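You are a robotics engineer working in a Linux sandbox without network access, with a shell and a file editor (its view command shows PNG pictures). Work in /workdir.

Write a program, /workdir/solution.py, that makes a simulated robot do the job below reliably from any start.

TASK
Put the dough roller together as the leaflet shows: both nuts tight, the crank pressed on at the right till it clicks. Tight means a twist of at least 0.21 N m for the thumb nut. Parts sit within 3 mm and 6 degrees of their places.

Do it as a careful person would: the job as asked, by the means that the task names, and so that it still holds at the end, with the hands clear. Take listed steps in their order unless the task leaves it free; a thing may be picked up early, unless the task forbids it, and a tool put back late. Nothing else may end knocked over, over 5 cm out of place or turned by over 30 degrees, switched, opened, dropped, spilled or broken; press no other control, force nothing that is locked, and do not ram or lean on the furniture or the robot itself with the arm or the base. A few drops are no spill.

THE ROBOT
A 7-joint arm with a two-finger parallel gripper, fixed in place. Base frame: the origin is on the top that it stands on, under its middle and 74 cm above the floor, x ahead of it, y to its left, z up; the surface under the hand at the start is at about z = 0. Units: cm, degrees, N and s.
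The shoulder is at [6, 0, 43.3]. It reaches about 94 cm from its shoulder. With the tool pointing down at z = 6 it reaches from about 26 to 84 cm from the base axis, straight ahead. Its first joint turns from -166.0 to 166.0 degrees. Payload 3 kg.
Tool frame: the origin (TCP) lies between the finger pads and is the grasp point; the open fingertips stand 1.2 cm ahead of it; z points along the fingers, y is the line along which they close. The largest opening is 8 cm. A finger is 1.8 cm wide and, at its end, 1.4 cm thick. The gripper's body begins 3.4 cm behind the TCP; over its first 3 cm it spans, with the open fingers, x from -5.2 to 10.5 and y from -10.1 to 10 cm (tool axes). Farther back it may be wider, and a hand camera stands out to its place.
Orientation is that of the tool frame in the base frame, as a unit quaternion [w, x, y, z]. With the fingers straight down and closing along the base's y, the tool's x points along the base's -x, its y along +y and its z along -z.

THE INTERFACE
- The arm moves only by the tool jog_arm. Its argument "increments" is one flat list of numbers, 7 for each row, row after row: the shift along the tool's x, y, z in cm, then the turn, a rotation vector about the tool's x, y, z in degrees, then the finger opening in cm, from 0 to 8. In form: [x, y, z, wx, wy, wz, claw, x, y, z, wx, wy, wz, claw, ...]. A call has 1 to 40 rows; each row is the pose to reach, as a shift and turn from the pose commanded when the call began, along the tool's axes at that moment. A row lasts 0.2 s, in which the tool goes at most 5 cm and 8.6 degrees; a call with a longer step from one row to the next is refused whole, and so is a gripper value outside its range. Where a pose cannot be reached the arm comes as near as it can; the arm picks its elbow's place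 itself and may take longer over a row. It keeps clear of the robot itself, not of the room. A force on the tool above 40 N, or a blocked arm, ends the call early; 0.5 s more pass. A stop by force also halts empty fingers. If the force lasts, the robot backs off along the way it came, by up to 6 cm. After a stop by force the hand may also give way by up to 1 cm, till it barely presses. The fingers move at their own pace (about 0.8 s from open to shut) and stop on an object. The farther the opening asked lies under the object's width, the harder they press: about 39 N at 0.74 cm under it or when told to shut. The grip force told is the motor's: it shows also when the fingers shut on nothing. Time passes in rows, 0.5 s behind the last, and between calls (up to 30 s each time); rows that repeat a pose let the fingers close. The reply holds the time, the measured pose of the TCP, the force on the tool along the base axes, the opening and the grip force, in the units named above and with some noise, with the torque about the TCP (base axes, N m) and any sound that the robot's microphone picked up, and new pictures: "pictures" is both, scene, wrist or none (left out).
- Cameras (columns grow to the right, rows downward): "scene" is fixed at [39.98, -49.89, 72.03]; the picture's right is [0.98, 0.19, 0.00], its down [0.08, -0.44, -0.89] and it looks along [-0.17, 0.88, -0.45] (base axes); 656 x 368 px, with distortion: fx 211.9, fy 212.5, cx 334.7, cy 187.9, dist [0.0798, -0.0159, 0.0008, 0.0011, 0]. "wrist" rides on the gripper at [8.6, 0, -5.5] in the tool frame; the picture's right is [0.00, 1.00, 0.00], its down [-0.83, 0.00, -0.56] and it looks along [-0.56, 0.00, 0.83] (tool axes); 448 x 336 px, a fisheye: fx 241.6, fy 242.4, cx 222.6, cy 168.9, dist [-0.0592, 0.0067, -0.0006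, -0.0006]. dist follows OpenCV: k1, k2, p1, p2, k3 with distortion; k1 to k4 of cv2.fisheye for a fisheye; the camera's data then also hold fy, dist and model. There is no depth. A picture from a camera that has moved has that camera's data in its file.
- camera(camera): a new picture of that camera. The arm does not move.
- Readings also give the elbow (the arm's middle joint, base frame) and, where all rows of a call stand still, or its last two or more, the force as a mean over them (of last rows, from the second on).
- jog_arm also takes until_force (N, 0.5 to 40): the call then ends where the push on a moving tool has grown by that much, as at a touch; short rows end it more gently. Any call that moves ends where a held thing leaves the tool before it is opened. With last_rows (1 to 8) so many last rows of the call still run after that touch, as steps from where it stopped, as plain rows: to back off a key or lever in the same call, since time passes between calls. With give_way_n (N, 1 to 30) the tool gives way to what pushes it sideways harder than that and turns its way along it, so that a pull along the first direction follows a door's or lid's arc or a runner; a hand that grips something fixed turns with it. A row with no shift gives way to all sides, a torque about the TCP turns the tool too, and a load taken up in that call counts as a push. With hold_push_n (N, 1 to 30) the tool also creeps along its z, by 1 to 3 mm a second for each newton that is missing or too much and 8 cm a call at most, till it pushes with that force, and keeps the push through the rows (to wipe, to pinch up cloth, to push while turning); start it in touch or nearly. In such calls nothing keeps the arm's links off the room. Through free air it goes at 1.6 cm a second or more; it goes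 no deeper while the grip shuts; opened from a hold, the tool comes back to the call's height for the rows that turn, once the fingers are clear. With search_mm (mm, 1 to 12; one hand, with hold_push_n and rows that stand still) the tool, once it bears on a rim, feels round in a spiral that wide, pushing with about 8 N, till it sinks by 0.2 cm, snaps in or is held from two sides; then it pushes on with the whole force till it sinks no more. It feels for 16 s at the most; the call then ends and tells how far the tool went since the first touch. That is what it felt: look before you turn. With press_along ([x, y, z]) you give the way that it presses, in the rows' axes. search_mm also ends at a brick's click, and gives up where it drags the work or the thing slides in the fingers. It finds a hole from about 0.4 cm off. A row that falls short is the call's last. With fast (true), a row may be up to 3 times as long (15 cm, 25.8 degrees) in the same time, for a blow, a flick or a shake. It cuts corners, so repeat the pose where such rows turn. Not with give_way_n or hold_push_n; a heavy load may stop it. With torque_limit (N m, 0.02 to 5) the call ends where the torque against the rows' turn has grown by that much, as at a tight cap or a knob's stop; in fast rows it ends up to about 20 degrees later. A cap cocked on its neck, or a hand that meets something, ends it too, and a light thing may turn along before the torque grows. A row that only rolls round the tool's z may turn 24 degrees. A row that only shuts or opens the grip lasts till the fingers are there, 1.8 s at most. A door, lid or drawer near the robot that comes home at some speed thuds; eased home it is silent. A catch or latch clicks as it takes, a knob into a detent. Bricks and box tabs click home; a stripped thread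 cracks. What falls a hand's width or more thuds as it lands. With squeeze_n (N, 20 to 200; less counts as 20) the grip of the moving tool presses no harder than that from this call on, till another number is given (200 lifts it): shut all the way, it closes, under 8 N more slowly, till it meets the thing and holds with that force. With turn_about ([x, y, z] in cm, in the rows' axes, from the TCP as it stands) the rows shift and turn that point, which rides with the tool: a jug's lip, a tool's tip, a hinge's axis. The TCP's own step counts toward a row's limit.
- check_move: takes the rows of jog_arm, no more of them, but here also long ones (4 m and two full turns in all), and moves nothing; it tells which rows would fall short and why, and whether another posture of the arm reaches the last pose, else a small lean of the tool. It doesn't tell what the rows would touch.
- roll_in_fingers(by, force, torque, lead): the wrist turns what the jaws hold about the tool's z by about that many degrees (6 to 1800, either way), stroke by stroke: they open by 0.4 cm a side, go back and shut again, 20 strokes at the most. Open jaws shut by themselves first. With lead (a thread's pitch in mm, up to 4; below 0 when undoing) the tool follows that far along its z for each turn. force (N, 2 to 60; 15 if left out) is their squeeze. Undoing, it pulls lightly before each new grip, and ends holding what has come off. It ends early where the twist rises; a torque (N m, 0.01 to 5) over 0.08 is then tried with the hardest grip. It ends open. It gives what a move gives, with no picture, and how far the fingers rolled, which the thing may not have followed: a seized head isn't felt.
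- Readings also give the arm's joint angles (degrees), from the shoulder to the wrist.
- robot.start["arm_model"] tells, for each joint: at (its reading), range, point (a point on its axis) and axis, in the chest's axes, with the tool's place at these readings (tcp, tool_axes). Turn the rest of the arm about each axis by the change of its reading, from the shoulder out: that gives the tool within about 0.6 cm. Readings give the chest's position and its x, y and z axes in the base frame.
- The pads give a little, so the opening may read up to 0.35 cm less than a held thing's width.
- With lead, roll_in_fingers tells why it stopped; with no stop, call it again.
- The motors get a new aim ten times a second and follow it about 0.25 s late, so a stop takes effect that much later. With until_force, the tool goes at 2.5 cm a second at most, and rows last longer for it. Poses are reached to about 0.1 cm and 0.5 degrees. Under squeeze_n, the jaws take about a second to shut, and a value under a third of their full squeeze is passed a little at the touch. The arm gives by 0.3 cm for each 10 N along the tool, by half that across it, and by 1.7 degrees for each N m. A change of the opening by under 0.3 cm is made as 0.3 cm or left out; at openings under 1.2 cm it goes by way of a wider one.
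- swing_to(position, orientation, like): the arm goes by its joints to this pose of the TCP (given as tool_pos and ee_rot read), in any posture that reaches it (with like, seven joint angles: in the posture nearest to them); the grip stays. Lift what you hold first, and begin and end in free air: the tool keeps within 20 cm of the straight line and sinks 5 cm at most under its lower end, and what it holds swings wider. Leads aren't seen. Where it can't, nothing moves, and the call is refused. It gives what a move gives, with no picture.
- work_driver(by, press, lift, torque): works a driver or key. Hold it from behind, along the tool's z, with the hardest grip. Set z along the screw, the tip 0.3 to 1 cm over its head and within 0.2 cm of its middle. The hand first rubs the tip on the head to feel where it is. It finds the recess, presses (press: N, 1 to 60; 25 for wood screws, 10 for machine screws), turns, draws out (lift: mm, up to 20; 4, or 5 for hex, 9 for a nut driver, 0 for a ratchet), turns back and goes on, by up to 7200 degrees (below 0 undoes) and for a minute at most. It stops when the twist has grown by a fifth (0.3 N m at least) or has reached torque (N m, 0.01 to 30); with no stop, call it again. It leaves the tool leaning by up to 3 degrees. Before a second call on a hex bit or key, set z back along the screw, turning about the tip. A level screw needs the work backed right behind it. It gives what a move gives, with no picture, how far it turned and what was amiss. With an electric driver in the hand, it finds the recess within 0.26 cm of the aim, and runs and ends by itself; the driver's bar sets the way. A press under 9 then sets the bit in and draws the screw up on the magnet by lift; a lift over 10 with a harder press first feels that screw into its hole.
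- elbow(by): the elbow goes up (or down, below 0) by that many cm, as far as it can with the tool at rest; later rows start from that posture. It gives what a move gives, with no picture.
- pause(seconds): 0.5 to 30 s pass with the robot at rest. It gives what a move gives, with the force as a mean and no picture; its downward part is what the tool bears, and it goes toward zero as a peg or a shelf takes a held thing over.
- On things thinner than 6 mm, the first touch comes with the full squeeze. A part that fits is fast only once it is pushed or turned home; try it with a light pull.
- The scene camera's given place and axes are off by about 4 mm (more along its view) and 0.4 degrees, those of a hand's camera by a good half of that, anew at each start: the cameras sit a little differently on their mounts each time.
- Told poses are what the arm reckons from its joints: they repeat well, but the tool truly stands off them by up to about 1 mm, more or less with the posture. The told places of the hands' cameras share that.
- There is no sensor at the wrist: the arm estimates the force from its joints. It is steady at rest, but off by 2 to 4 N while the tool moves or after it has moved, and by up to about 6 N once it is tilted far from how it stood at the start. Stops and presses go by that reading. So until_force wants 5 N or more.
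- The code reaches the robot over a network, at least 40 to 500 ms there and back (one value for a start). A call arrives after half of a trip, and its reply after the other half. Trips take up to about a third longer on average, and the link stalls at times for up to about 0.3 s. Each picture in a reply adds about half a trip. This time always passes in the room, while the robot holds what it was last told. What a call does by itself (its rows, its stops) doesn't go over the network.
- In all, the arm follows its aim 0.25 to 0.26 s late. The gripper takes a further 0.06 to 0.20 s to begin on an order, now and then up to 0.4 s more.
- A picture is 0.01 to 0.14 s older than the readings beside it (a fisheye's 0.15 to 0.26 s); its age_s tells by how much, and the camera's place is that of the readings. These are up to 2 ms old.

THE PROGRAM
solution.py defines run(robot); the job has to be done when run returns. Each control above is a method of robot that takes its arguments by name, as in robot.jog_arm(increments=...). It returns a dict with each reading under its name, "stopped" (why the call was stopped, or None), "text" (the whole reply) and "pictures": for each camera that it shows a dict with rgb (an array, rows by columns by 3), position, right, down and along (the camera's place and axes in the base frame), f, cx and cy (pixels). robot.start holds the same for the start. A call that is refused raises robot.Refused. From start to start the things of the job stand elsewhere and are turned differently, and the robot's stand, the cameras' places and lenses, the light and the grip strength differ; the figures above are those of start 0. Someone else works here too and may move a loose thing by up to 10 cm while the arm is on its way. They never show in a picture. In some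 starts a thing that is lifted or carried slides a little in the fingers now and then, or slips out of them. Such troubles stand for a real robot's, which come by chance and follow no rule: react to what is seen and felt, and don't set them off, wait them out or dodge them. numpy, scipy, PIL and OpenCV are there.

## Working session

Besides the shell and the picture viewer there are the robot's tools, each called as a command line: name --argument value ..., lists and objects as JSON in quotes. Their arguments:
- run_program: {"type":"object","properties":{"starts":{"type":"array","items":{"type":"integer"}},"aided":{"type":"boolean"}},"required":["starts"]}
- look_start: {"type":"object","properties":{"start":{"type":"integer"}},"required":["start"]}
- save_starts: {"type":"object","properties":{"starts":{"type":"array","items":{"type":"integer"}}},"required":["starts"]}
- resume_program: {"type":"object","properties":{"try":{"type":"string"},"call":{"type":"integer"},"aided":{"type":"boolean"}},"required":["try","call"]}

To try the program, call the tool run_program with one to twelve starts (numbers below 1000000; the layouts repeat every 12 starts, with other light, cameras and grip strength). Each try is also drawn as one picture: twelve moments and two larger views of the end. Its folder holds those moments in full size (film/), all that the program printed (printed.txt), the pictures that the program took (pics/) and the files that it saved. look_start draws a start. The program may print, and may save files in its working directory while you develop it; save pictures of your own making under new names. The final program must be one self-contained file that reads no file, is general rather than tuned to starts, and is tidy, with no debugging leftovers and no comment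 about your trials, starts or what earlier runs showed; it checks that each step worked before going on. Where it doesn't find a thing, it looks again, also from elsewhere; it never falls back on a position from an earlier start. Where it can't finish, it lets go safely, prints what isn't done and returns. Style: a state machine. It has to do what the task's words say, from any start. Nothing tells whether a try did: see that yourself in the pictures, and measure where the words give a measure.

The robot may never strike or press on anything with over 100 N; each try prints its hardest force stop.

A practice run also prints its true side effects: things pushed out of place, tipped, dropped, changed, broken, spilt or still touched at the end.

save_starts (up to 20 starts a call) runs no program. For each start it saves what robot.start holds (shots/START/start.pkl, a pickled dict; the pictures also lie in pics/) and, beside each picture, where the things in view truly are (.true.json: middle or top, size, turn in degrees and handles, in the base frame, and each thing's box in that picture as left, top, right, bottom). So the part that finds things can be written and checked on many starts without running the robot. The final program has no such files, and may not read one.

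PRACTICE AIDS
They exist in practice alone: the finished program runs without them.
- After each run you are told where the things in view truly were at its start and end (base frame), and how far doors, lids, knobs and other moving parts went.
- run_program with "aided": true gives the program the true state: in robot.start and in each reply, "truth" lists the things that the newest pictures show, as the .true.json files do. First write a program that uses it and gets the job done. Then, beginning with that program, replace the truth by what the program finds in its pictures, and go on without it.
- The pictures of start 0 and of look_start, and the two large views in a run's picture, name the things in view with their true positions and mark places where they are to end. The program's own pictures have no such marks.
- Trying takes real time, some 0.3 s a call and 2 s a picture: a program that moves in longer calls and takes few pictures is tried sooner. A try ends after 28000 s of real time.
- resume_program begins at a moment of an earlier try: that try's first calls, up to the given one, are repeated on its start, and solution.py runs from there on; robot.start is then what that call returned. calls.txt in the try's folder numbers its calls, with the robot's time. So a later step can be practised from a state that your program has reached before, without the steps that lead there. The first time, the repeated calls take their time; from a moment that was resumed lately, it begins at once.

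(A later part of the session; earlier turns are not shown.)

run_program --starts '[12,13,14,15,16,17,18,19,20,21,22,23]'

```text
start 12: the program ran to its end; ended at 768 s after 304 calls; force stops 0; side effects: none; picture: runs/032_start12/film.png
truly, at the start (base frame, cm): roller base middle [47.9, 14.9, 6.5], turned -3.0 degrees; bearing block middle [27.1, 5.9, 1.9], turned 10.0 degrees; bearing block middle [19.7, -0.2, 1.9], turned 22.0 degrees; bearing block middle [60.8, 7.8, 1.9], turned 12.0 degrees; bearing block middle [67.8, 9.7, 1.9], turned -18.0 degrees; plain roller middle [22.0, 17.3, 2.3], turned 72.0 degrees; drive roller middle [25.5, 24.8, 2.3], turned -108.0 degrees; dough shelf middle [40.0, -6.1, 3.1], turned 0.0 degrees; top block middle [62.3, 16.7, 0.8], turned -10.0 degrees; dough shelf middle [55.9, -2.5, 3.1], turned -13.0 degrees; top block middle [69.0, 17.3, 0.8], turned -22.0 degrees; tie bar middle [72.3, 25.9, 0.4], turned 18.0 degrees; thumb nut middle [83.2, 11.9, 0.8], turned -1.0 degrees; thumb nut middle [76.5, 12.7, 0.8], turned 16.0 degrees; roller crank middle [73.0, -4.5, 1.1], turned 115.0 degrees; roller leaflet middle [43.2, 43.5, 13.3], turned 4.0 degrees
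truly, at the end (base frame, cm): roller base middle [47.9, 14.9, 6.5], turned -3.0 degrees; bearing block middle [31.6, 7.5, 0.9], turned -147.0 degrees; bearing block middle [56.0, 14.6, 7.0], turned -3.0 degrees; bearing block middle [39.8, 15.4, 3.3], turned -3.0 degrees; bearing block middle [56.0, 14.6, 3.3], turned 177.0 degrees; plain roller middle [47.9, 15.0, 4.4], turned 87.0 degrees; drive roller middle [25.5, 24.8, 2.3], turned -108.0 degrees; dough shelf middle [48.2, 19.7, 4.5], turned 177.0 degrees; top block middle [62.3, 16.7, 0.8], turned -10.0 degrees; dough shelf middle [47.7, 10.3, 4.5], turned -3.0 degrees; top block middle [69.0, 17.3, 0.8], turned -22.0 degrees; tie bar middle [72.3, 25.9, 0.4], turned 18.0 degrees; thumb nut middle [83.2, 11.9, 0.8], turned -1.0 degrees; thumb nut middle [76.5, 12.7, 0.8], turned 16.0 degrees; roller crank middle [73.0, -4.5, 1.1], turned 115.0 degrees; roller leaflet middle [43.2, 43.5, 13.3], turned 4.0 degrees
Trouble in 'carry': the held thing left the tool; the commanded pose is now the measured one
Trouble in 'choose': no bearing block is to be gripped
Trouble in 'choose': no bearing block is to be gripped
Trouble in 'choose': no bearing block is to be gripped
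Trouble in 'choose': no bearing block is to be gripped
Trouble in 'choose': no bearing block is to be gripped
Trouble in 'choose': no bearing block is to be gripped
Trouble in 'choose': no bearing block is to be gripped
Trouble in 'choose': no bearing block is to be gripped
Trouble in 'choose': no bearing block is to be gripped
Not done: left upper bearing block, drive roller, right top block, left top block, tie bar, right thumb nut, left thumb nut, crank

start 13: the program ran to its end; ended at 1132 s after 395 calls; force stops 0; side effects: none; picture: runs/032_start13/film.png
truly, at the start (base frame, cm): roller base middle [40.4, -38.3, 6.5], turned -49.0 degrees; bearing block middle [20.3, -31.1, 1.9], turned -24.0 degrees; bearing block middle [20.6, -22.6, 1.9], turned -79.0 degrees; bearing block middle [50.4, -51.6, 1.9], turned -34.0 degrees; bearing block middle [43.1, -63.7, 1.9], turned -52.0 degrees; plain roller middle [29.8, -18.7, 2.3], turned 50.0 degrees; drive roller middle [35.8, -13.0, 2.3], turned -130.0 degrees; dough shelf middle [24.7, -46.2, 3.1], turned -40.0 degrees; top block middle [60.6, -39.3, 0.8], turned -49.0 degrees; dough shelf middle [34.7, -57.3, 3.1], turned -47.0 degrees; top block middle [52.3, -60.3, 0.8], turned -54.0 degrees; tie bar middle [70.5, -51.2, 0.4], turned -43.0 degrees; thumb nut middle [59.4, -61.2, 0.8], turned -74.0 degrees; thumb nut middle [69.9, -43.3, 0.8], turned -41.0 degrees; roller crank middle [49.7, -70.2, 1.1], turned 29.0 degrees
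truly, at the end (base frame, cm): roller base middle [40.4, -38.3, 6.5], turned -49.0 degrees; bearing block middle [35.0, -32.2, 3.2], turned -49.0 degrees; bearing block middle [45.6, -44.5, 6.9], turned -49.0 degrees; bearing block middle [45.7, -44.5, 3.2], turned -49.0 degrees; bearing block middle [35.0, -32.2, 6.9], turned -49.0 degrees; plain roller middle [40.4, -38.3, 4.4], turned 41.0 degrees; drive roller middle [41.0, -39.0, 8.1], turned -139.0 degrees; dough shelf middle [43.9, -35.3, 4.5], turned 131.0 degrees; top block middle [45.7, -44.5, 9.6], turned 131.0 degrees; dough shelf middle [36.8, -41.5, 4.5], turned -49.0 degrees; top block middle [35.1, -32.1, 9.6], turned 131.0 degrees; tie bar middle [41.9, -37.1, 10.8], turned 131.0 degrees; thumb nut middle [36.6, -30.9, 12.0], turned -21.0 degrees; thumb nut middle [47.1, -43.2, 12.0], turned -44.0 degrees; roller crank middle [48.4, -47.6, 5.3], turned 41.0 degrees; roller rest middle [32.4, -15.6, 0.8], turned -40.0 degrees
The dough roller is put together: both nuts are tight and the crank has clicked on.

start 14: the program ran to its end; ended at 1709 s after 535 calls; force stops 0; side effects: roller crank on the floor; picture: runs/032_start14/film.png
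truly, at the start (base frame, cm): roller base middle [41.3, -34.6, 6.5], turned -65.0 degrees; bearing block middle [27.8, -27.3, 1.9], turned -32.0 degrees; bearing block middle [20.0, -21.4, 1.9], turned -74.0 degrees; bearing block middle [48.1, -53.5, 1.9], turned -17.0 degrees; bearing block middle [55.4, -57.8, 1.9], turned -48.0 degrees; plain roller middle [24.7, -11.1, 2.3], turned 31.0 degrees; drive roller middle [32.3, -7.7, 2.3], turned -149.0 degrees; dough shelf middle [18.8, -41.7, 3.1], turned -50.0 degrees; top block middle [59.4, -41.2, 0.8], turned -76.0 degrees; dough shelf middle [38.2, -55.8, 3.1], turned -59.0 degrees; top block middle [56.2, -48.6, 0.8], turned -60.0 degrees; tie bar middle [71.4, -49.9, 0.4], turned -49.0 degrees; thumb nut middle [62.8, -61.3, 0.8], turned -37.0 degrees; thumb nut middle [63.7, -53.8, 0.8], turned -71.0 degrees; roller crank middle [46.3, -66.6, 1.1], turned 45.0 degrees
truly, at the end (base frame, cm): roller base middle [41.3, -34.6, 6.5], turned -65.0 degrees; bearing block middle [44.7, -42.0, 3.2], turned -65.0 degrees; bearing block middle [37.9, -27.3, 3.2], turned -65.0 degrees; bearing block middle [37.9, -27.3, 6.9], turned -65.0 degrees; bearing block middle [44.7, -42.0, 6.9], turned -65.0 degrees; plain roller middle [41.4, -34.7, 4.4], turned 25.0 degrees; drive roller middle [41.8, -35.7, 8.1], turned 25.0 degrees; dough shelf middle [45.6, -32.7, 4.5], turned -65.0 degrees; top block middle [37.9, -27.3, 9.6], turned -65.0 degrees; dough shelf middle [37.0, -36.5, 4.5], turned -66.0 degrees; top block middle [44.8, -42.0, 9.6], turned -65.0 degrees; tie bar middle [43.0, -33.8, 10.8], turned -65.0 degrees; thumb nut middle [39.7, -26.5, 12.0], turned -91.0 degrees; thumb nut middle [46.4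, -41.2, 12.0], turned 29.0 degrees; roller rest middle [28.2, -9.0, 0.8], turned -59.0 degrees; roller leaflet middle [66.9, -24.6, 13.3], turned -45.0 degrees
Trouble in 'grasp': stopped in row 16: the force on the tool changed by as much as was asked; the commanded pose now lies on the row's line, as far along as the tool got
Trouble in 'grasp': stopped in row 17: the force on the tool changed by as much as was asked; the commanded pose now lies on the row's line, as far along as the tool got
Trouble in 'grasp': stopped in row 18: the force on the tool changed by as much as was asked; the commanded pose now lies on the row's line, as far along as the tool got
Trouble in 'grasp': stopped in row 19: the force on the tool changed by as much as was asked; the commanded pose now lies on the row's line, as far along as the tool got
Trouble in 'carry': stopped in row 5: the held thing left the tool; the commanded pose is now the measured one
Trouble in 'choose': no crank is to be gripped
Trouble in 'choose': no crank is to be gripped
Trouble in 'choose': no crank is to be gripped
Trouble in 'choose': no crank is to be gripped
Trouble in 'choose': no crank is to be gripped
Trouble in 'choose': no crank is to be gripped
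Trouble in 'choose': no crank is to be gripped
Trouble in 'choose': no crank is to be gripped
Not done: crank

start 15: the program ran to its end; ended at 1207 s after 424 calls; force stops 0; side effects: none; picture: runs/032_start15/film.png
truly, at the start (base frame, cm): roller base middle [40.9, -34.1, 6.5], turned -22.0 degrees; bearing block middle [23.7, -28.2, 1.9], turned -35.0 degrees; bearing block middle [16.0, -27.5, 1.9], turned -16.0 degrees; bearing block middle [48.8, -49.5, 1.9], turned -31.0 degrees; bearing block middle [49.4, -56.2, 1.9], turned -40.0 degrees; plain roller middle [21.5, -13.0, 2.3], turned 38.0 degrees; drive roller middle [28.5, -8.8, 2.3], turned -142.0 degrees; dough shelf middle [20.8, -43.2, 3.1], turned -49.0 degrees; top block middle [58.4, -40.2, 0.8], turned -65.0 degrees; dough shelf middle [37.5, -57.9, 3.1], turned -34.0 degrees; top block middle [56.8, -50.6, 0.8], turned -42.0 degrees; tie bar middle [73.9, -46.3, 0.4], turned -44.0 degrees; thumb nut middle [65.4, -51.6, 0.8], turned -60.0 degrees; thumb nut middle [62.6, -60.7, 0.8], turned -79.0 degrees; roller crank middle [54.2, -65.9, 1.1], turned 52.0 degrees; roller leaflet middle [60.5, -13.0, 13.3], turned -49.0 degrees
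truly, at the end (base frame, cm): roller base middle [40.9, -34.1, 6.5], turned -22.0 degrees; bearing block middle [48.4, -37.2, 6.9], turned -22.0 degrees; bearing block middle [33.3, -31.1, 6.9], turned -22.0 degrees; bearing block middle [33.4, -31.1, 3.2], turned -23.0 degrees; plain roller middle [40.9, -34.2, 4.4], turned 68.0 degrees; drive roller middle [41.8, -34.5, 8.1], turned -112.0 degrees; dough shelf middle [39.1, -38.5, 4.5], turned 158.0 degrees; top block middle [48.4, -37.2, 9.6], turned -22.0 degrees; dough shelf middle [42.7, -29.8, 4.5], turned 158.0 degrees; top block middle [33.4, -31.1, 9.6], turned -22.0 degrees; tie bar middle [41.7, -32.3, 10.8], turned 158.0 degrees; thumb nut middle [49.1, -35.4, 12.0], turned 143.0 degrees; thumb nut middle [34.1, -29.3, 12.0], turned 51.0 degrees; roller crank middle [52.3, -38.7, 5.3], turned -115.0 degrees; roller leaflet middle [60.5, -13.0, 13.3], turned -49.0 degrees; roller rest middle [24.7, -10.5, 0.8], turned -52.0 degrees
The dough roller is put together: both nuts are tight and the crank has clicked on.

start 16: the program ran to its end; ended at 1718 s after 611 calls; force stops 1, the hardest at 40 N; side effects: none; picture: runs/032_start16/film.png
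truly, at the start (base frame, cm): roller base middle [42.6, -35.9, 6.5], turned -60.0 degrees; bearing block middle [30.3, -27.2, 1.9], turned -63.0 degrees; bearing block middle [17.1, -32.1, 1.9], turned -33.0 degrees; bearing block middle [44.3, -57.5, 1.9], turned -26.0 degrees; bearing block middle [49.0, -50.5, 1.9], turned -62.0 degrees; plain roller middle [26.2, -11.0, 2.3], turned 52.0 degrees; drive roller middle [32.0, -5.1, 2.3], turned -128.0 degrees; dough shelf middle [22.9, -44.5, 3.1], turned -45.0 degrees; top block middle [59.4, -45.4, 0.8], turned -74.0 degrees; dough shelf middle [34.8, -53.2, 3.1], turned -47.0 degrees; top block middle [61.9, -56.4, 0.8], turned -49.0 degrees; tie bar middle [63.6, -35.4, 0.4], turned -43.0 degrees; thumb nut middle [57.3, -64.6, 0.8], turned -39.0 degrees; thumb nut middle [66.9, -47.8, 0.8], turned -41.0 degrees; roller crank middle [48.3, -67.4, 1.1], turned 48.0 degrees
truly, at the end (base frame, cm): roller base middle [42.6, -35.9, 6.5], turned -60.0 degrees; bearing block middle [46.7, -42.9, 3.2], turned -60.0 degrees; bearing block middle [46.7, -42.9, 6.9], turned 120.0 degrees; bearing block middle [38.6, -28.9, 6.9], turned -60.0 degrees; plain roller middle [42.7, -36.0, 4.4], turned 30.0 degrees; drive roller middle [43.2, -36.7, 8.1], turned -150.0 degrees; dough shelf middle [46.7, -33.6, 4.5], turned -60.0 degrees; top block middle [46.7, -43.0, 9.6], turned 120.0 degrees; dough shelf middle [38.6, -38.3, 4.5], turned 120.0 degrees; top block middle [38.6, -28.9, 9.6], turned 120.0 degrees; tie bar middle [44.3, -35.0, 10.8], turned 120.0 degrees; thumb nut middle [40.2, -27.9, 12.0], turned 95.0 degrees; thumb nut middle [48.3, -41.9, 12.0], turned 5.0 degrees; roller crank middle [49.0,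 -46.5, 5.3], turned 31.0 degrees; roller leaflet middle [61.9, -9.3, 13.3], turned -41.0 degrees
Trouble in 'carry': swing_to was refused: it found no way there; nothing moved
Trouble in 'grasp': the fingers did not shut on the tie bar as they should
Trouble in 'grasp': stopped in row 15: the force on the tool changed by as much as was asked; the commanded pose now lies on the row's line, as far along as the tool got
Trouble in 'grasp': stopped in row 16: the force on the tool changed by as much as was asked; the commanded pose now lies on the row's line, as far along as the tool got
Trouble in 'grasp': stopped in row 15: the force on the tool changed by as much as was asked; the commanded pose now lies on the row's line, as far along as the tool got
Trouble in 'grasp': stopped in row 19: the force on the tool changed by as much as was asked; the commanded pose now lies on the row's line, as far along as the tool got
Trouble in 'verify': the crank is not in its place
Trouble in 'choose': no crank is to be gripped
Trouble in 'search': stopped in row 3: the force on the tool changed by as much as was asked; the commanded pose now lies on the row's line, as far along as the tool got
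Trouble in 'search': stopped in row 3: the force on the tool changed by as much as was asked; the commanded pose now lies on the row's line, as far along as the tool got
Trouble in 'search': stopped in row 3: the force on the tool changed by as much as was asked; the commanded pose now lies on the row's line, as far along as the tool got
Trouble in 'search': stopped in row 4: the force on the tool changed by as much as was asked; the commanded pose now lies on the row's line, as far along as the tool got
Trouble in 'search': stopped in row 4: the force on the tool passed its limit at 40 N (the readings are from after the stop); the commanded pose is now the measured one
Trouble in 'search': stopped in row 3: the force on the tool changed by as much as was asked; the commanded pose now lies on the row's line, as far along as the tool got
Trouble in 'search': stopped in row 4: the force on the tool changed by as much as was asked; the commanded pose now lies on the row's line, as far along as the tool got
Not done: crank

start 17: the program ran to its end; ended at 1167 s after 416 calls; force stops 0; side effects: none; picture: runs/032_start17/film.png
truly, at the start (base frame, cm): roller base middle [52.8, 3.6, 6.5], turned 28.0 degrees; bearing block middle [36.2, -4.3, 1.9], turned -22.0 degrees; bearing block middle [29.8, -6.9, 1.9], turned 28.0 degrees; bearing block middle [70.9, -1.9, 1.9], turned -14.0 degrees; bearing block middle [77.9, -0.2, 1.9], turned 14.0 degrees; plain roller middle [24.1, 6.2, 2.3], turned 80.0 degrees; drive roller middle [26.5, 14.1, 2.3], turned -100.0 degrees; dough shelf middle [42.3, -14.1, 3.1], turned -6.0 degrees; top block middle [73.3, 6.9, 0.8], turned 8.0 degrees; dough shelf middle [65.6, -16.1, 3.1], turned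 2.0 degrees; top block middle [78.4, 7.7, 0.8], turned 13.0 degrees; tie bar middle [77.5, 13.9, 0.4], turned 3.0 degrees; thumb nut middle [90.1, 0.8, 0.8], turned -6.0 degrees; thumb nut middle [84.3, -4.9, 0.8], turned 3.0 degrees; roller crank middle [85.4, -13.4, 1.1], turned 102.0 degrees; roller leaflet middle [59.8, 33.9, 13.3], turned 7.0 degrees
truly, at the end (base frame, cm): roller base middle [52.8, 3.7, 6.5], turned 28.0 degrees; bearing block middle [59.9, 7.6, 6.9], turned -152.0 degrees; bearing block middle [45.6, -0.2, 6.9], turned 29.0 degrees; bearing block middle [45.6, -0.2, 3.2], turned 29.0 degrees; plain roller middle [52.9, 3.7, 4.4], turned 118.0 degrees; drive roller middle [53.6, 4.2, 8.1], turned -61.0 degrees; dough shelf middle [55.1, -0.4, 4.5], turned 29.0 degrees; top block middle [59.9, 7.6, 9.6], turned -151.0 degrees; dough shelf middle [50.6, 7.8, 4.5], turned -151.0 degrees; top block middle [45.7, -0.2, 9.6], turned -152.0 degrees; tie bar middle [51.9, 5.3, 10.8], turned -151.0 degrees; thumb nut middle [44.7, 1.5, 12.0], turned 65.0 degrees; thumb nut middle [59.0, 9.2, 12.0], turned -163.0 degrees; roller crank middle [63.6, 9.6, 5.3], turned -62.0 degrees; roller leaflet middle [59.8, 33.9, 13.3], turned 7.0 degrees; roller rest middle [24.8, 10.3, 0.8], turned -10.0 degrees
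The dough roller is put together: both nuts are tight and the crank has clicked on.

start 18: the program ran to its end; ended at 1256 s after 591 calls; force stops 0; side effects: none; picture: runs/032_start18/film.png
truly, at the start (base frame, cm): roller base middle [41.7, -32.6, 6.5], turned -44.0 degrees; bearing block middle [24.9, -26.9, 1.9], turned -42.0 degrees; bearing block middle [16.7, -20.4, 1.9], turned -48.0 degrees; bearing block middle [43.5, -50.0, 1.9], turned -37.0 degrees; bearing block middle [52.7, -53.2, 1.9], turned -65.0 degrees; plain roller middle [25.3, -11.2, 2.3], turned 33.0 degrees; drive roller middle [32.7, -7.6, 2.3], turned -147.0 degrees; dough shelf middle [20.2, -37.2, 3.1], turned -27.0 degrees; top block middle [49.3, -44.8, 0.8], turned -63.0 degrees; dough shelf middle [31.0, -48.7, 3.1], turned -50.0 degrees; top block middle [59.0, -53.7, 0.8], turned -56.0 degrees; tie bar middle [65.3, -45.9, 0.4], turned -45.0 degrees; thumb nut middle [51.8, -66.4, 0.8], turned -42.0 degrees; thumb nut middle [54.9, -62.1, 0.8], turned -32.0 degrees; roller crank middle [43.7, -60.2, 1.1], turned 84.0 degrees
truly, at the end (base frame, cm): roller base middle [41.7, -32.6, 6.5], turned -44.0 degrees; bearing block middle [47.6, -38.3, 6.9], turned -44.0 degrees; bearing block middle [47.6, -38.3, 3.2], turned -44.0 degrees; bearing block middle [35.9, -27.1, 6.9], turned -44.0 degrees; bearing block middle [36.0, -27.0, 3.2], turned -44.0 degrees; plain roller middle [41.9, -32.7, 4.4], turned 46.0 degrees; drive roller middle [42.6, -33.4, 8.1], turned 46.0 degrees; dough shelf middle [38.5, -36.0, 4.5], turned 136.0 degrees; top block middle [36.0, -27.2, 12.4], turned -37.0 degrees; dough shelf middle [44.9, -29.2, 4.5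], turned 136.0 degrees; top block middle [47.6, -38.3, 9.6], turned -44.0 degrees; tie bar middle [65.3, -45.9, 0.4], turned -45.0 degrees; thumb nut middle [51.8, -66.4, 0.8], turned -42.0 degrees; thumb nut middle [54.9, -62.1, 0.8], turned -32.0 degrees; roller crank middle [43.7, -60.2, 1.1], turned 84.0 degrees; roller rest middle [28.8, -9.0, 0.8], turned -57.0 degrees
Trouble in 'verify': the left top block is not in its place
Trouble in 'choose': no top block is found
Trouble in 'choose': no top block is to be gripped
Trouble in 'choose': no top block is found
Trouble in 'choose': no top block is found
Trouble in 'choose': no top block is found
Trouble in 'choose': no top block is found
Trouble in 'choose': no top block is found
Trouble in 'choose': no top block is to be gripped
Not done: left top block, tie bar, right thumb nut, left thumb nut, crank

start 19: the program ran to its end; ended at 1652 s after 562 calls; force stops 0; side effects: none; picture: runs/032_start19/film.png
truly, at the start (base frame, cm): roller base middle [41.2, -34.0, 6.5], turned -44.0 degrees; bearing block middle [25.8, -27.8, 1.9], turned -26.0 degrees; bearing block middle [21.4, -22.5, 1.9], turned -24.0 degrees; bearing block middle [48.5, -55.5, 1.9], turned -22.0 degrees; bearing block middle [50.2, -45.4, 1.9], turned -53.0 degrees; plain roller middle [24.2, -12.4, 2.3], turned 61.0 degrees; drive roller middle [29.0, -5.7, 2.3], turned -119.0 degrees; dough shelf middle [19.5, -37.1, 3.1], turned -52.0 degrees; top block middle [53.7, -48.5, 0.8], turned -49.0 degrees; dough shelf middle [35.8, -48.6, 3.1], turned -34.0 degrees; top block middle [56.0, -39.2, 0.8], turned -55.0 degrees; tie bar middle [68.9, -46.5, 0.4], turned -48.0 degrees; thumb nut middle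 [57.8, -61.0, 0.8], turned -24.0 degrees; thumb nut middle [58.7, -54.0, 0.8], turned -18.0 degrees; roller crank middle [49.5, -64.7, 1.1], turned 44.0 degrees; roller rest middle [26.2, -8.8, 0.8], turned -29.0 degrees
truly, at the end (base frame, cm): roller base middle [41.2, -33.9, 6.5], turned -44.0 degrees; bearing block middle [35.5, -28.3, 3.2], turned -44.0 degrees; bearing block middle [35.5, -28.3, 6.9], turned -44.0 degrees; bearing block middle [47.0, -39.6, 6.9], turned 136.0 degrees; bearing block middle [47.0, -39.7, 3.2], turned -44.0 degrees; plain roller middle [41.3, -34.0, 4.4], turned 45.0 degrees; drive roller middle [42.1, -34.7, 8.1], turned 46.0 degrees; dough shelf middle [38.0, -37.3, 4.5], turned -44.0 degrees; top block middle [47.1, -39.6, 9.6], turned -44.0 degrees; dough shelf middle [44.5, -30.6, 4.5], turned -44.0 degrees; top block middle [35.5, -28.3, 9.6], turned -44.0 degrees; tie bar middle [42.6, -32.5, 11.2], turned 136.0 degrees; thumb nut middle [36.7, -27.0, 12.8], turned 158.0 degrees; thumb nut middle [48.4, -38.2, 12.1], turned 134.0 degrees; roller crank middle [49.5, -64.7, 1.1], turned 44.0 degrees; roller rest middle [26.2, -8.8, 0.8], turned -29.0 degrees
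Trouble in 'align': stopped in row 2: the force on the tool changed by as much as was asked; the commanded pose now lies on the row's line, as far along as the tool got
Trouble in 'grasp': stopped in row 18: the force on the tool changed by as much as was asked; the commanded pose now lies on the row's line, as far along as the tool got
Trouble in 'screw': the nut is not on its post
Trouble in 'screw': the nut is not on its post
Trouble in 'screw': the nut is not on its post
Trouble in 'screw': the nut is not on its post
Trouble in 'screw': the nut is not on its post
Trouble in 'screw': the nut is not on its post
Trouble in 'screw': the nut is not on its post
Trouble in 'screw': the nut is not on its post
Trouble in 'screw': the nut is not on its post
Not done: left thumb nut, crank

start 20: the program ran to its end; ended at 727 s after 244 calls; force stops 0; side effects: none; picture: runs/032_start20/film.png
truly, at the start (base frame, cm): roller base middle [40.9, -36.3, 6.5], turned -41.0 degrees; bearing block middle [29.3, -24.7, 1.9], turned -16.0 degrees; bearing block middle [16.3, -26.7, 1.9], turned -57.0 degrees; bearing block middle [49.2, -53.2, 1.9], turned -42.0 degrees; bearing block middle [45.1, -64.1, 1.9], turned -47.0 degrees; plain roller middle [22.5, -10.9, 2.3], turned 18.0 degrees; drive roller middle [30.6, -9.3, 2.3], turned -162.0 degrees; dough shelf middle [19.9, -42.8, 3.1], turned -44.0 degrees; top block middle [56.9, -31.6, 0.8], turned -31.0 degrees; dough shelf middle [37.7, -55.0, 3.1], turned -26.0 degrees; top block middle [56.7, -40.9, 0.8], turned -74.0 degrees; tie bar middle [72.7, -44.2, 0.4], turned -42.0 degrees; thumb nut middle [62.3, -62.3, 0.8], turned -36.0 degrees; thumb nut middle [56.8, -53.1, 0.8],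 turned -7.0 degrees; roller crank middle [49.2, -70.3, 1.1], turned 42.0 degrees
truly, at the end (base frame, cm): roller base middle [40.9, -36.3, 6.5], turned -41.0 degrees; bearing block middle [29.3, -24.7, 1.9], turned -16.0 degrees; bearing block middle [47.1, -41.6, 3.3], turned -41.0 degrees; bearing block middle [49.2, -53.2, 1.9], turned -42.0 degrees; bearing block middle [34.8, -31.0, 3.3], turned -42.0 degrees; plain roller middle [41.0, -36.3, 4.4], turned 49.0 degrees; drive roller middle [30.6, -9.3, 2.3], turned -162.0 degrees; dough shelf middle [30.8, -45.5, 2.2], turned -20.0 degrees; top block middle [56.9, -31.6, 0.8], turned -31.0 degrees; dough shelf middle [44.0, -32.8, 4.5], turned 139.0 degrees; top block middle [56.7, -40.9, 0.8], turned -74.0 degrees; tie bar middle [72.7, -44.2, 0.4], turned -42.0 degrees; thumb nut middle [62.3, -62.3, 0.8], turned -36.0 degrees; thumb nut middle [56.8, -53.1, 0.8], turned -7.0 degrees; roller crank middle [49.2, -70.3, 1.1], turned 42.0 degrees; roller leaflet middle [61.0, -11.0, 13.3], turned -48.0 degrees
Trouble in 'grasp': stopped in row 15: the held thing left the tool; the commanded pose is now the measured one
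Trouble in 'choose': no dough shelf is to be gripped
Trouble in 'choose': no dough shelf is to be gripped
Trouble in 'choose': no dough shelf is to be gripped
Trouble in 'choose': no dough shelf is to be gripped
Trouble in 'choose': no dough shelf is to be gripped
Trouble in 'choose': no dough shelf is to be gripped
Trouble in 'choose': no dough shelf is to be gripped
Trouble in 'choose': no dough shelf is to be gripped
Not done: front shelf, right upper bearing block, left upper bearing block, drive roller, right top block, left top block, tie bar, right thumb nut, left thumb nut, crank

start 21: the program ran to its end; ended at 1102 s after 373 calls; force stops 0; side effects: none; picture: runs/032_start21/film.png
truly, at the start (base frame, cm): roller base middle [29.1, 40.9, 6.5], turned 72.0 degrees; bearing block middle [21.2, 25.8, 1.9], turned 70.0 degrees; bearing block middle [24.0, 16.4, 1.9], turned 51.0 degrees; bearing block middle [44.6, 49.3, 1.9], turned 44.0 degrees; bearing block middle [49.8, 54.8, 1.9], turned 64.0 degrees; plain roller middle [8.5, 28.0, 2.3], turned 144.0 degrees; drive roller middle [2.4, 33.6, 2.3], turned -36.0 degrees; dough shelf middle [34.4, 20.6, 3.1], turned 48.0 degrees; top block middle [38.8, 58.8, 0.8], turned 67.0 degrees; dough shelf middle [53.0, 40.8, 3.1], turned 61.0 degrees; top block middle [45.7, 62.6, 0.8], turned 39.0 degrees; tie bar middle [44.3, 71.9, 0.4], turned 51.0 degrees; thumb nut middle [59.4, 64.2, 0.8], turned 31.0 degrees; thumb nut middle [53.1, 59.3, 0.8], turned 49.0 degrees; roller crank middle [63.4, 50.1, 1.1], turned 113.0 degrees; roller leaflet middle [7.5, 60.8, 13.3], turned 46.0 degrees
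truly, at the end (base frame, cm): roller base middle [29.1, 40.9, 6.5], turned 72.0 degrees; bearing block middle [31.6, 48.6, 6.9], turned 72.0 degrees; bearing block middle [31.6, 48.6, 3.2], turned -108.0 degrees; drive roller middle [29.4, 41.8, 8.1], turned -18.0 degrees; dough shelf middle [24.6, 42.3, 4.5], turned -108.0 degrees; top block middle [31.6, 48.7, 9.6], turned -108.0 degrees; dough shelf middle [33.6, 39.5, 4.5], turned 72.0 degrees; top block middle [26.7, 33.1, 9.6], turned 73.0 degrees; tie bar middle [27.4, 41.5, 10.8], turned -108.0 degrees; thumb nut middle [24.8, 33.8, 12.0], turned 117.0 degrees; thumb nut middle [29.8, 49.2, 12.0], turned -48.0 degrees; roller crank middle [32.9, 52.6, 5.3], turned -18.0 degrees; roller leaflet middle [7.5, 60.8, 13.3], turned 46.0 degrees; roller rest middle [5.2, 30.3, 0.8], turned 54.0 degrees
The dough roller is put together: both nuts are tight and the crank has clicked on.

start 22: the program ran to its end; ended at 1190 s after 413 calls; force stops 0; side effects: none; picture: runs/032_start22/film.png
truly, at the start (base frame, cm): roller base middle [40.9, -32.6, 6.5], turned -45.0 degrees; bearing block middle [22.4, -30.2, 1.9], turned -63.0 degrees; bearing block middle [18.1, -21.6, 1.9], turned -44.0 degrees; bearing block middle [50.8, -53.1, 1.9], turned -40.0 degrees; bearing block middle [54.7, -55.2, 1.9], turned -55.0 degrees; plain roller middle [23.5, -12.1, 2.3], turned 30.0 degrees; drive roller middle [31.1, -8.8, 2.3], turned -150.0 degrees; dough shelf middle [20.6, -40.3, 3.1], turned -36.0 degrees; top block middle [56.0, -37.1, 0.8], turned -42.0 degrees; dough shelf middle [34.5, -50.3, 3.1], turned -76.0 degrees; top block middle [51.1, -45.7, 0.8], turned -43.0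 degrees; tie bar middle [69.2, -45.0, 0.4], turned -57.0 degrees; thumb nut middle [64.3, -51.2, 0.8], turned -40.0 degrees; thumb nut middle [59.3, -64.4, 0.8], turned -84.0 degrees; roller crank middle [47.1, -63.3, 1.1], turned 54.0 degrees; roller leaflet middle [61.6, -13.8, 13.3], turned -43.0 degrees
truly, at the end (base frame, cm): roller base middle [40.9, -32.6, 6.5], turned -45.0 degrees; bearing block middle [35.1, -26.9, 3.2], turned 135.0 degrees; bearing block middle [46.7, -38.4, 3.3], turned -45.0 degrees; bearing block middle [35.2, -26.9, 6.9], turned 135.0 degrees; bearing block middle [46.7, -38.3, 6.9], turned 135.0 degrees; plain roller middle [41.0, -32.8, 4.4], turned -135.0 degrees; drive roller middle [41.7, -33.3, 8.1], turned -135.0 degrees; dough shelf middle [44.3, -29.3, 4.5], turned -45.0 degrees; top block middle [46.7, -38.4, 9.6], turned -45.0 degrees; dough shelf middle [37.6, -35.9, 4.5], turned -45.0 degrees; top block middle [35.3, -26.9, 9.6], turned -45.0 degrees; tie bar middle [42.3, -31.3, 10.8], turned 135.0 degrees; thumb nut middle [48.0, -37.0, 12.0], turned 58.0 degrees; thumb nut middle [36.5, -25.6, 12.0], turned 32.0 degrees; roller crank middle [50.0, -41.1, 5.3], turned 45.0 degrees; roller leaflet middle [61.6, -13.8, 13.3], turned -43.0 degrees
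Trouble in 'grasp': the fingers did not shut on the dough shelf as they should
Trouble in 'carry': stopped in row 26: the force on the tool changed by as much as was asked; the commanded pose now lies on the row's line, as far along as the tool got
The dough roller is put together: both nuts are tight and the crank has clicked on.

start 23: the program ran to its end; ended at 1245 s after 409 calls; force stops 0; side effects: none; picture: runs/032_start23/film.png
truly, at the start (base frame, cm): roller base middle [51.8, 2.2, 6.5], turned 9.0 degrees; bearing block middle [38.3, -3.7, 1.9], turned 4.0 degrees; bearing block middle [32.4, -7.4, 1.9], turned -28.0 degrees; bearing block middle [68.1, -0.1, 1.9], turned 13.0 degrees; bearing block middle [74.7, -0.4, 1.9], turned 32.0 degrees; plain roller middle [28.4, 7.3, 2.3], turned 93.0 degrees; drive roller middle [29.0, 15.6, 2.3], turned -87.0 degrees; dough shelf middle [43.7, -13.8, 3.1], turned -29.0 degrees; top block middle [70.8, 8.5, 0.8], turned -25.0 degrees; dough shelf middle [69.7, -11.5, 3.1], turned -5.0 degrees; top block middle [81.3, -1.0, 0.8], turned 33.0 degrees; tie bar middle [85.1, 17.7, 0.4], turned -15.0 degrees; thumb nut middle [82.4, 8.1, 0.8], turned 35.0 degrees; thumb nut middle [88.8, -2.0, 0.8], turned -25.0 degrees; roller crank middle [85.2, -11.5, 1.1], turned 97.0 degrees
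truly, at the end (base frame, cm): roller base middle [51.8, 2.2, 6.5], turned 9.0 degrees; bearing block middle [43.7, 1.0, 6.9], turned 9.0 degrees; bearing block middle [59.9, 3.4, 6.9], turned 9.0 degrees; bearing block middle [43.8, 1.0, 3.2], turned 9.0 degrees; plain roller middle [51.9, 2.2, 4.4], turned 99.0 degrees; drive roller middle [52.7, 2.4, 8.1], turned -82.0 degrees; dough shelf middle [51.1, 6.9, 4.5], turned 9.0 degrees; top block middle [59.9, 3.5, 9.6], turned -171.0 degrees; dough shelf middle [52.5, -2.4, 4.5], turned 9.0 degrees; top block middle [43.7, 1.0, 9.6], turned 9.0 degrees; tie bar middle [51.5, 4.0, 10.8], turned -171.0 degrees; thumb nut middle [59.5, 5.3, 12.0], turned 56.0 degrees; thumb nut middle [43.5, 2.9, 12.0], turned 30.0 degrees; roller crank middle [63.9, 4.3, 5.3], turned 98.0 degrees; roller leaflet middle [49.9, 32.4, 13.3], turned 2.0 degrees; roller rest middle [28.2, 11.4, 0.8], turned 3.0 degrees
Trouble in 'approach': the dough shelf is not where it was
The dough roller is put together: both nuts are tight and the crank has clicked on.
```

```bash
cd /workdir; grep -n -B12 -A22 "Trouble in 'carry'" runs/032_start12/log.txt | cut -c1-170; grep -n -B6 -A18 "Trouble in 'grasp'" runs/032_start20/log.txt | cut -c1-170
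```

```text
123-    held dough shelf sup 0.83 seen 144 [ 0.04 -0.01  0.37  0.62 -0.12  0.04] match -0.12
124-    base  sup 0.51 seen 385 [ 0.   -0.03 -0.03 -0.   -0.    0.19] 
125-    insert False [ 0.12  0.02 -0.04] [ 0.1 -0.2  4.2]
126-    look 36 t=346
127-    verify dough shelf sup 0.81 seen 119 [ 0.06  0.08  0.04 -0.18  0.13  0.07] 
128-right upper bearing block fin r28 w 5.8 [0.  0.  2.7] lean 43 cam+1 short 0.3 cost 0.7 0.0 0.8
129-    look 37 t=359
130-    locate bearing block sup 0.56 seen 96 [ 0.17  0.06  0.   -0.    0.    0.01] match 0.48
131-    width 5.76 5.8 36.8
132-    look 38 t=370
133-    held bearing block sup 0.84 seen 146 [ 0.02  0.02 -0.07  0.06  0.21 -0.07] match 0.21
134-    heard thud
135:Trouble in 'carry': the held thing left the tool; the commanded pose is now the measured one
136-    look 39 t=381
137-    look 40 t=385
138-    look 41 t=389
139-    look 42 t=393
140-    base  sup 0.69 seen 1025 [-0.01  0.06  0.03  0.    0.   -0.04] 
141-    locate leaflet sup 0.36 seen 342 [ 0.07 -0.05  0.02 -0.01 -0.01  0.12] match 0.74
142-    locate bearing block sup 0.90 seen 107 [ 0.   -0.01  0.    0.    0.    0.05] match 0.79
143-    locate thumb nut sup 0.93 seen 37 [ 0.02  0.05 -0.   -0.    0.   -0.  ] match 0.93
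144-    locate thumb nut sup 0.92 seen 41 [ 0.01  0.03  0.   -0.    0.   -0.  ] match 0.92
145-    locate top block sup 0.90 seen 104 [-0.    0.    0.   -0.   -0.   -0.21] match 0.82
146-    locate top block sup 0.89 seen 104 [ 0.    0.01  0.   -0.   -0.   -0.22] match 0.82
147-    locate drive roller sup 0.45 seen 174 [ 0.01 -0.02  0.    0.    0.    0.07] match 0.61
148-    locate tie bar sup 0.66 seen 197 [ 0.04  0.01  0.01 -0.    0.    0.04] match 0.92
149-    locate crank sup 0.55 seen 205 [ 0.03  0.01 -0.    0.   -0.    0.12] match 0.63
150-    locate roller rest sup 0.51 seen 196 [-0.01 -0.03  0.    0.    0.   -0.14] match 0.41
151-    found bearing block 2.43 [31.69  7.42  0.9 ] yaw -66 [-1. -0.  0.]
152-right upper bearing block fin r20 w 5.8 [0.  0.  2.7] lean 47 cam+1 short 0.3 cost 0.8 0.9 0.7
153-    look 43 t=404
154-    locate bearing block sup 0.61 seen 96 [ 0.21  0.13  0.    0.   -0.    0.06] match 0.67
155-    width 5.76 5.8 36.9
156-    look 44 t=415
157-    held bearing block sup 0.74 seen 141 [ 0.03  0.01 -0.03  0.29 -0.24 -0.18] match -0.24
111-    look 31 t=342
112-    verify dough shelf sup 0.71 seen 224 [ 0.03  0.01 -0.01  0.05  0.28  0.54] 
113-front shelf fin r47 w 0.54 [6.11 0.   6.05] lean 0 cam+0 short 0.0 cost 0.3 0.5 0.0
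114-    look 32 t=352
115-    locate dough shelf sup 0.75 seen 189 [-0.03  0.02  0.02  0.    0.   -0.01] match 0.89
116-    width 0.55 0.54 39.5
117:Trouble in 'grasp': stopped in row 15: the held thing left the tool; the commanded pose is now the measured one
118-    look 33 t=375
119-    look 34 t=380
120-    look 35 t=386
121-    look 36 t=391
122-    base  sup 0.71 seen 1458 [ 0.09  0.22 -0.22  0.02 -0.    0.13] 
123-    locate leaflet sup 0.62 seen 327 [ 0.04  0.02  0.02 -0.01  0.    0.21] match 0.77
124-    locate bearing block sup 0.92 seen 161 [ 0.04  0.02 -0.   -0.   -0.    0.37] match 0.77
125-    locate bearing block sup 0.82 seen 99 [ 0.02 -0.04  0.   -0.   -0.   -0.3 ] match 0.67
126-    locate thumb nut sup 0.95 seen 41 [ 0.08  0.05 -0.    0.    0.    0.  ] match 0.94
127-    locate thumb nut sup 0.96 seen 18 [0.08 0.   0.   0.   0.   0.  ] match 0.89
128-    locate top block sup 0.93 seen 102 [ 0.05  0.07  0.   -0.   -0.    0.1 ] match 0.84
129-    locate top block sup 0.91 seen 110 [0.05 0.06 0.   0.   0.   0.14] match 0.71
130-    locate drive roller sup 0.50 seen 175 [ 0.02 -0.03 -0.    0.    0.   -0.09] match 0.53
131-    locate tie bar sup 0.75 seen 148 [ 0.14  0.04  0.    0.   -0.    0.08] match 0.79
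132-    locate crank sup 0.60 seen 111 [ 0.08  0.03 -0.    0.    0.    0.17] match 0.55
133-    locate roller rest sup 0.57 seen 220 [ 0.02 -0.03 -0.    0.    0.   -0.12] match 0.49
134-    found dough shelf 1.40 [ 30.9  -45.99   2.47] yaw 160 [0. 1. 0.]
135-Trouble in 'choose': no dough shelf is to be gripped
```

```bash
cd /workdir && ls runs/032_start20/ | grep choose | sort -t_ -k3 | sed -n '6,9p'; ls runs/032_start12/ | grep choose | sort -t_ -k3 | sed -n '8,11p'; cat tmp/show.py; grep -n "found dough" runs/032_start20/log.txt; python tmp/show.py 032_start20 2 2 33 36r 34r 35r
```

```text
s_342.3_044-choose.pkl
s_391.0_049-choose.pkl
s_437.2_052-choose.pkl
s_480.9_055-choose.pkl
s_392.6_061-choose.pkl
s_436.6_070-choose.pkl
s_477.5_073-choose.pkl
s_513.4_076-choose.pkl
import glob,sys
for f in sorted(glob.glob('src/[1-5]*.py')): exec(open(f).read())
exec(open('dev/draw.py').read())
run=sys.argv[1]; sc=float(sys.argv[2]); n=int(sys.argv[3]); ims=[]
for a in sys.argv[4:]:
    v,th,d=loadv(run,int(a.rstrip('r')))
    ims.append(draw(v,[] if a.endswith('r') else [t.body for t in th],sc))
cv2.imwrite('tmp/a.png',tile(ims,n))
19:    found dough shelf 2.37 [ 37.77 -54.94   3.04] yaw 154 [0. 0. 1.]
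20:    found dough shelf 1.99 [ 19.84 -42.76   3.05] yaw -43 [0. 0. 1.]
134:    found dough shelf 1.40 [ 30.9  -45.99   2.47] yaw 160 [0. 1. 0.]
```

View /workdir/tmp/a.png

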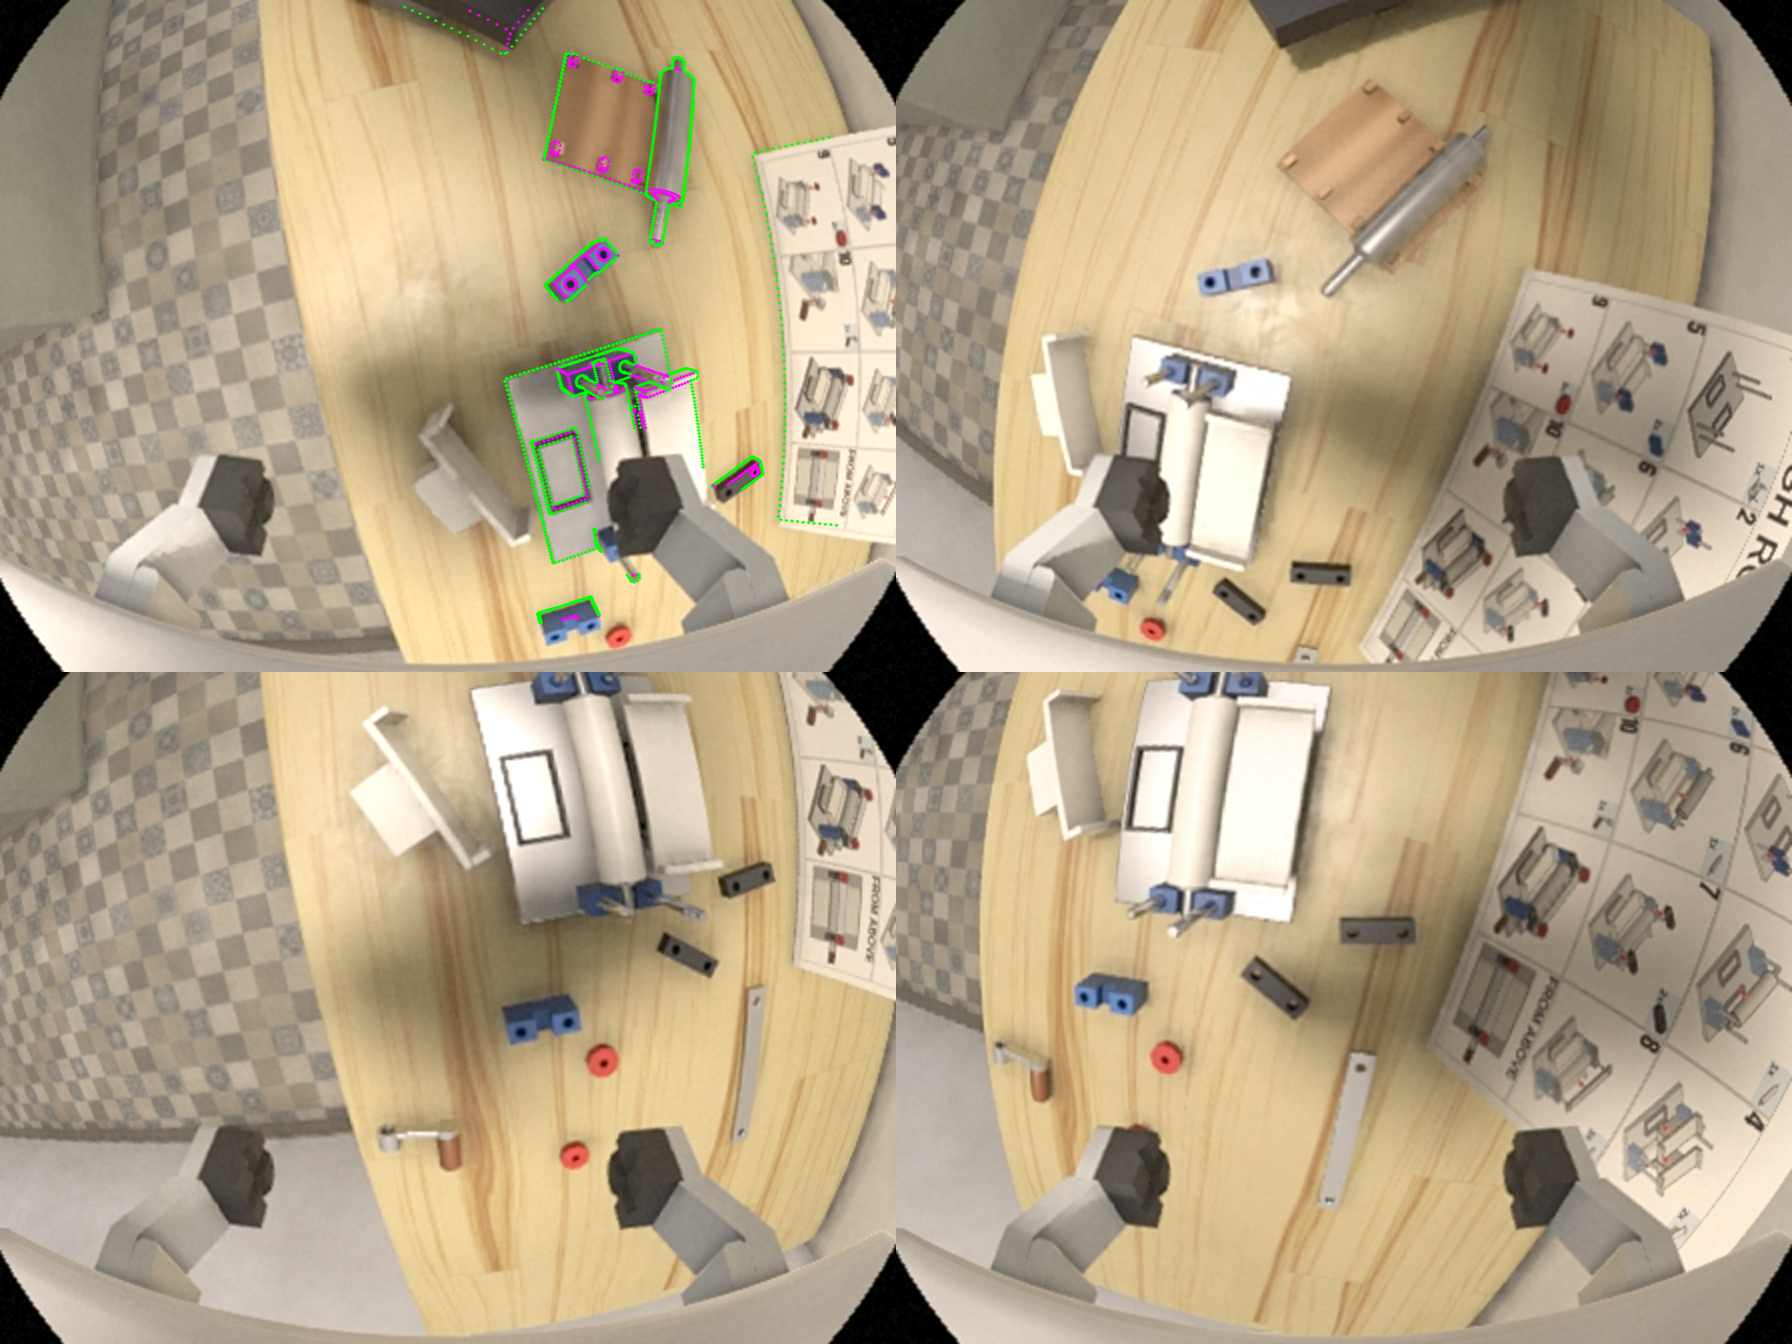

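```bash
cd /workdir && sed -n '/^crank/,$p' runs/032_start14/log.txt | grep -v "look\|locate [lbrtd]\|base " | head -40 | cut -c1-150; echo ------; sed -n '/^crank/,$p' runs/032_start16/log.txt | grep -v "look\|locate [lbrtd]\|base " | head -50 | cut -c1-150
```

```text
crank fin r81 w 2.16 [1.93 0.   0.85] lean 12 cam-1 short 0.0 cost 1.8 0.2 1.3
    locate crank sup 0.61 seen 169 [ 0.1   0.09  0.01  0.   -0.   -0.51] match 0.47
    width 2.1 2.16 34.3
    held crank sup 0.75 seen 173 [ 0.12  0.02 -0.19 -0.22  0.3   0.05] match 0.30
    heard thud
Trouble in 'carry': stopped in row 5: the held thing left the tool; the commanded pose is now the measured one
    heard thud, thud
    found crank 1.26 [52.89 -9.84  2.46] yaw 35 [ 1. -0.  0.]
Trouble in 'choose': no crank is to be gripped
    locate crank sup 0.39 seen 44 [-0.   -0.01 -0.   -0.   -0.    1.46] match 0.54
Trouble in 'choose': no crank is to be gripped
    locate crank sup 0.37 seen 46 [-0.03  0.   -0.   -0.   -0.    0.54] match 0.52
Trouble in 'choose': no crank is to be gripped
    locate crank sup 0.37 seen 46 [-0.01 -0.   -0.   -0.   -0.    0.06] match 0.54
Trouble in 'choose': no crank is to be gripped
    locate crank sup 0.37 seen 48 [-0.01 -0.   -0.   -0.   -0.    0.14] match 0.52
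Trouble in 'choose': no crank is to be gripped
    telltale machine [0.61 0.14]
    found machine 1.53 [ 41.6  -35.34   6.8 ] yaw -65 [ 0. -0.  1.]
    locate crank sup 0.38 seen 48 [ 0.   -0.01 -0.   -0.   -0.    0.35] match 0.53
Trouble in 'choose': no crank is to be gripped
    telltale machine [0.36 0.12]
    found machine 1.32 [ 41.83 -35.27   6.44] yaw -66 [-0. -0.  1.]
    locate crank sup 0.41 seen 48 [ 0.01  0.    0.   -0.   -0.    0.07] match 0.53
Trouble in 'choose': no crank is to be gripped
    locate crank sup 0.39 seen 50 [-0.01 -0.03 -0.   -0.   -0.   -0.2 ] match 0.53
Trouble in 'choose': no crank is to be gripped
Not done: crank
------
crank fin r83 w 2.16 [1.93 0.   0.85] lean 12 cam-1 short 0.0 cost 1.8 0.2 1.5
    locate crank sup 0.64 seen 165 [ 0.05  0.07 -0.01  0.    0.   -0.3 ] match 0.45
    width 2.08 2.16 42.6
    held crank sup 0.72 seen 166 [ 0.05  0.01 -0.13 -0.14 -0.12  0.01] match -0.12
    held crank sup 0.63 seen 86 [ 0.   -0.01 -0.02  0.07  0.02  0.02] match 0.02
    heard snap
    press [-0.08  0.11 -0.05] [ 1.7 -0.2 -0.8]
    verify crank sup 0.57 seen 15 [ 0.01 -0.02 -0.66 -0.55  0.05  0.09] 
    verify crank sup 0.40 seen 136 [-0.01 -0.03 -0.19  0.63  0.12 -0.97] 
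Trouble in 'verify': the crank is not in its place
    found crank 0.94 [ 77.57 -21.31   2.46] yaw -47 [1. 0. 0.]
Trouble in 'choose': no crank is to be gripped
    locate crank sup 0.00 seen 0 [0. 0. 0. 0. 0. 0.] match 0.00
Trouble in 'search': stopped in row 3: the force on the tool changed by as much as was asked; the commanded pose now lies on the row's line, as far al
Trouble in 'search': stopped in row 3: the force on the tool changed by as much as was asked; the commanded pose now lies on the row's line, as far al
Trouble in 'search': stopped in row 3: the force on the tool changed by as much as was asked; the commanded pose now lies on the row's line, as far al
Trouble in 'search': stopped in row 4: the force on the tool changed by as much as was asked; the commanded pose now lies on the row's line, as far al
Trouble in 'search': stopped in row 4: the force on the tool passed its limit at 40 N (the readings are from after the stop); the commanded pose is no
Trouble in 'search': stopped in row 3: the force on the tool changed by as much as was asked; the commanded pose now lies on the row's line, as far al
Trouble in 'search': stopped in row 4: the force on the tool changed by as much as was asked; the commanded pose now lies on the row's line, as far al
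Not done: crank
```

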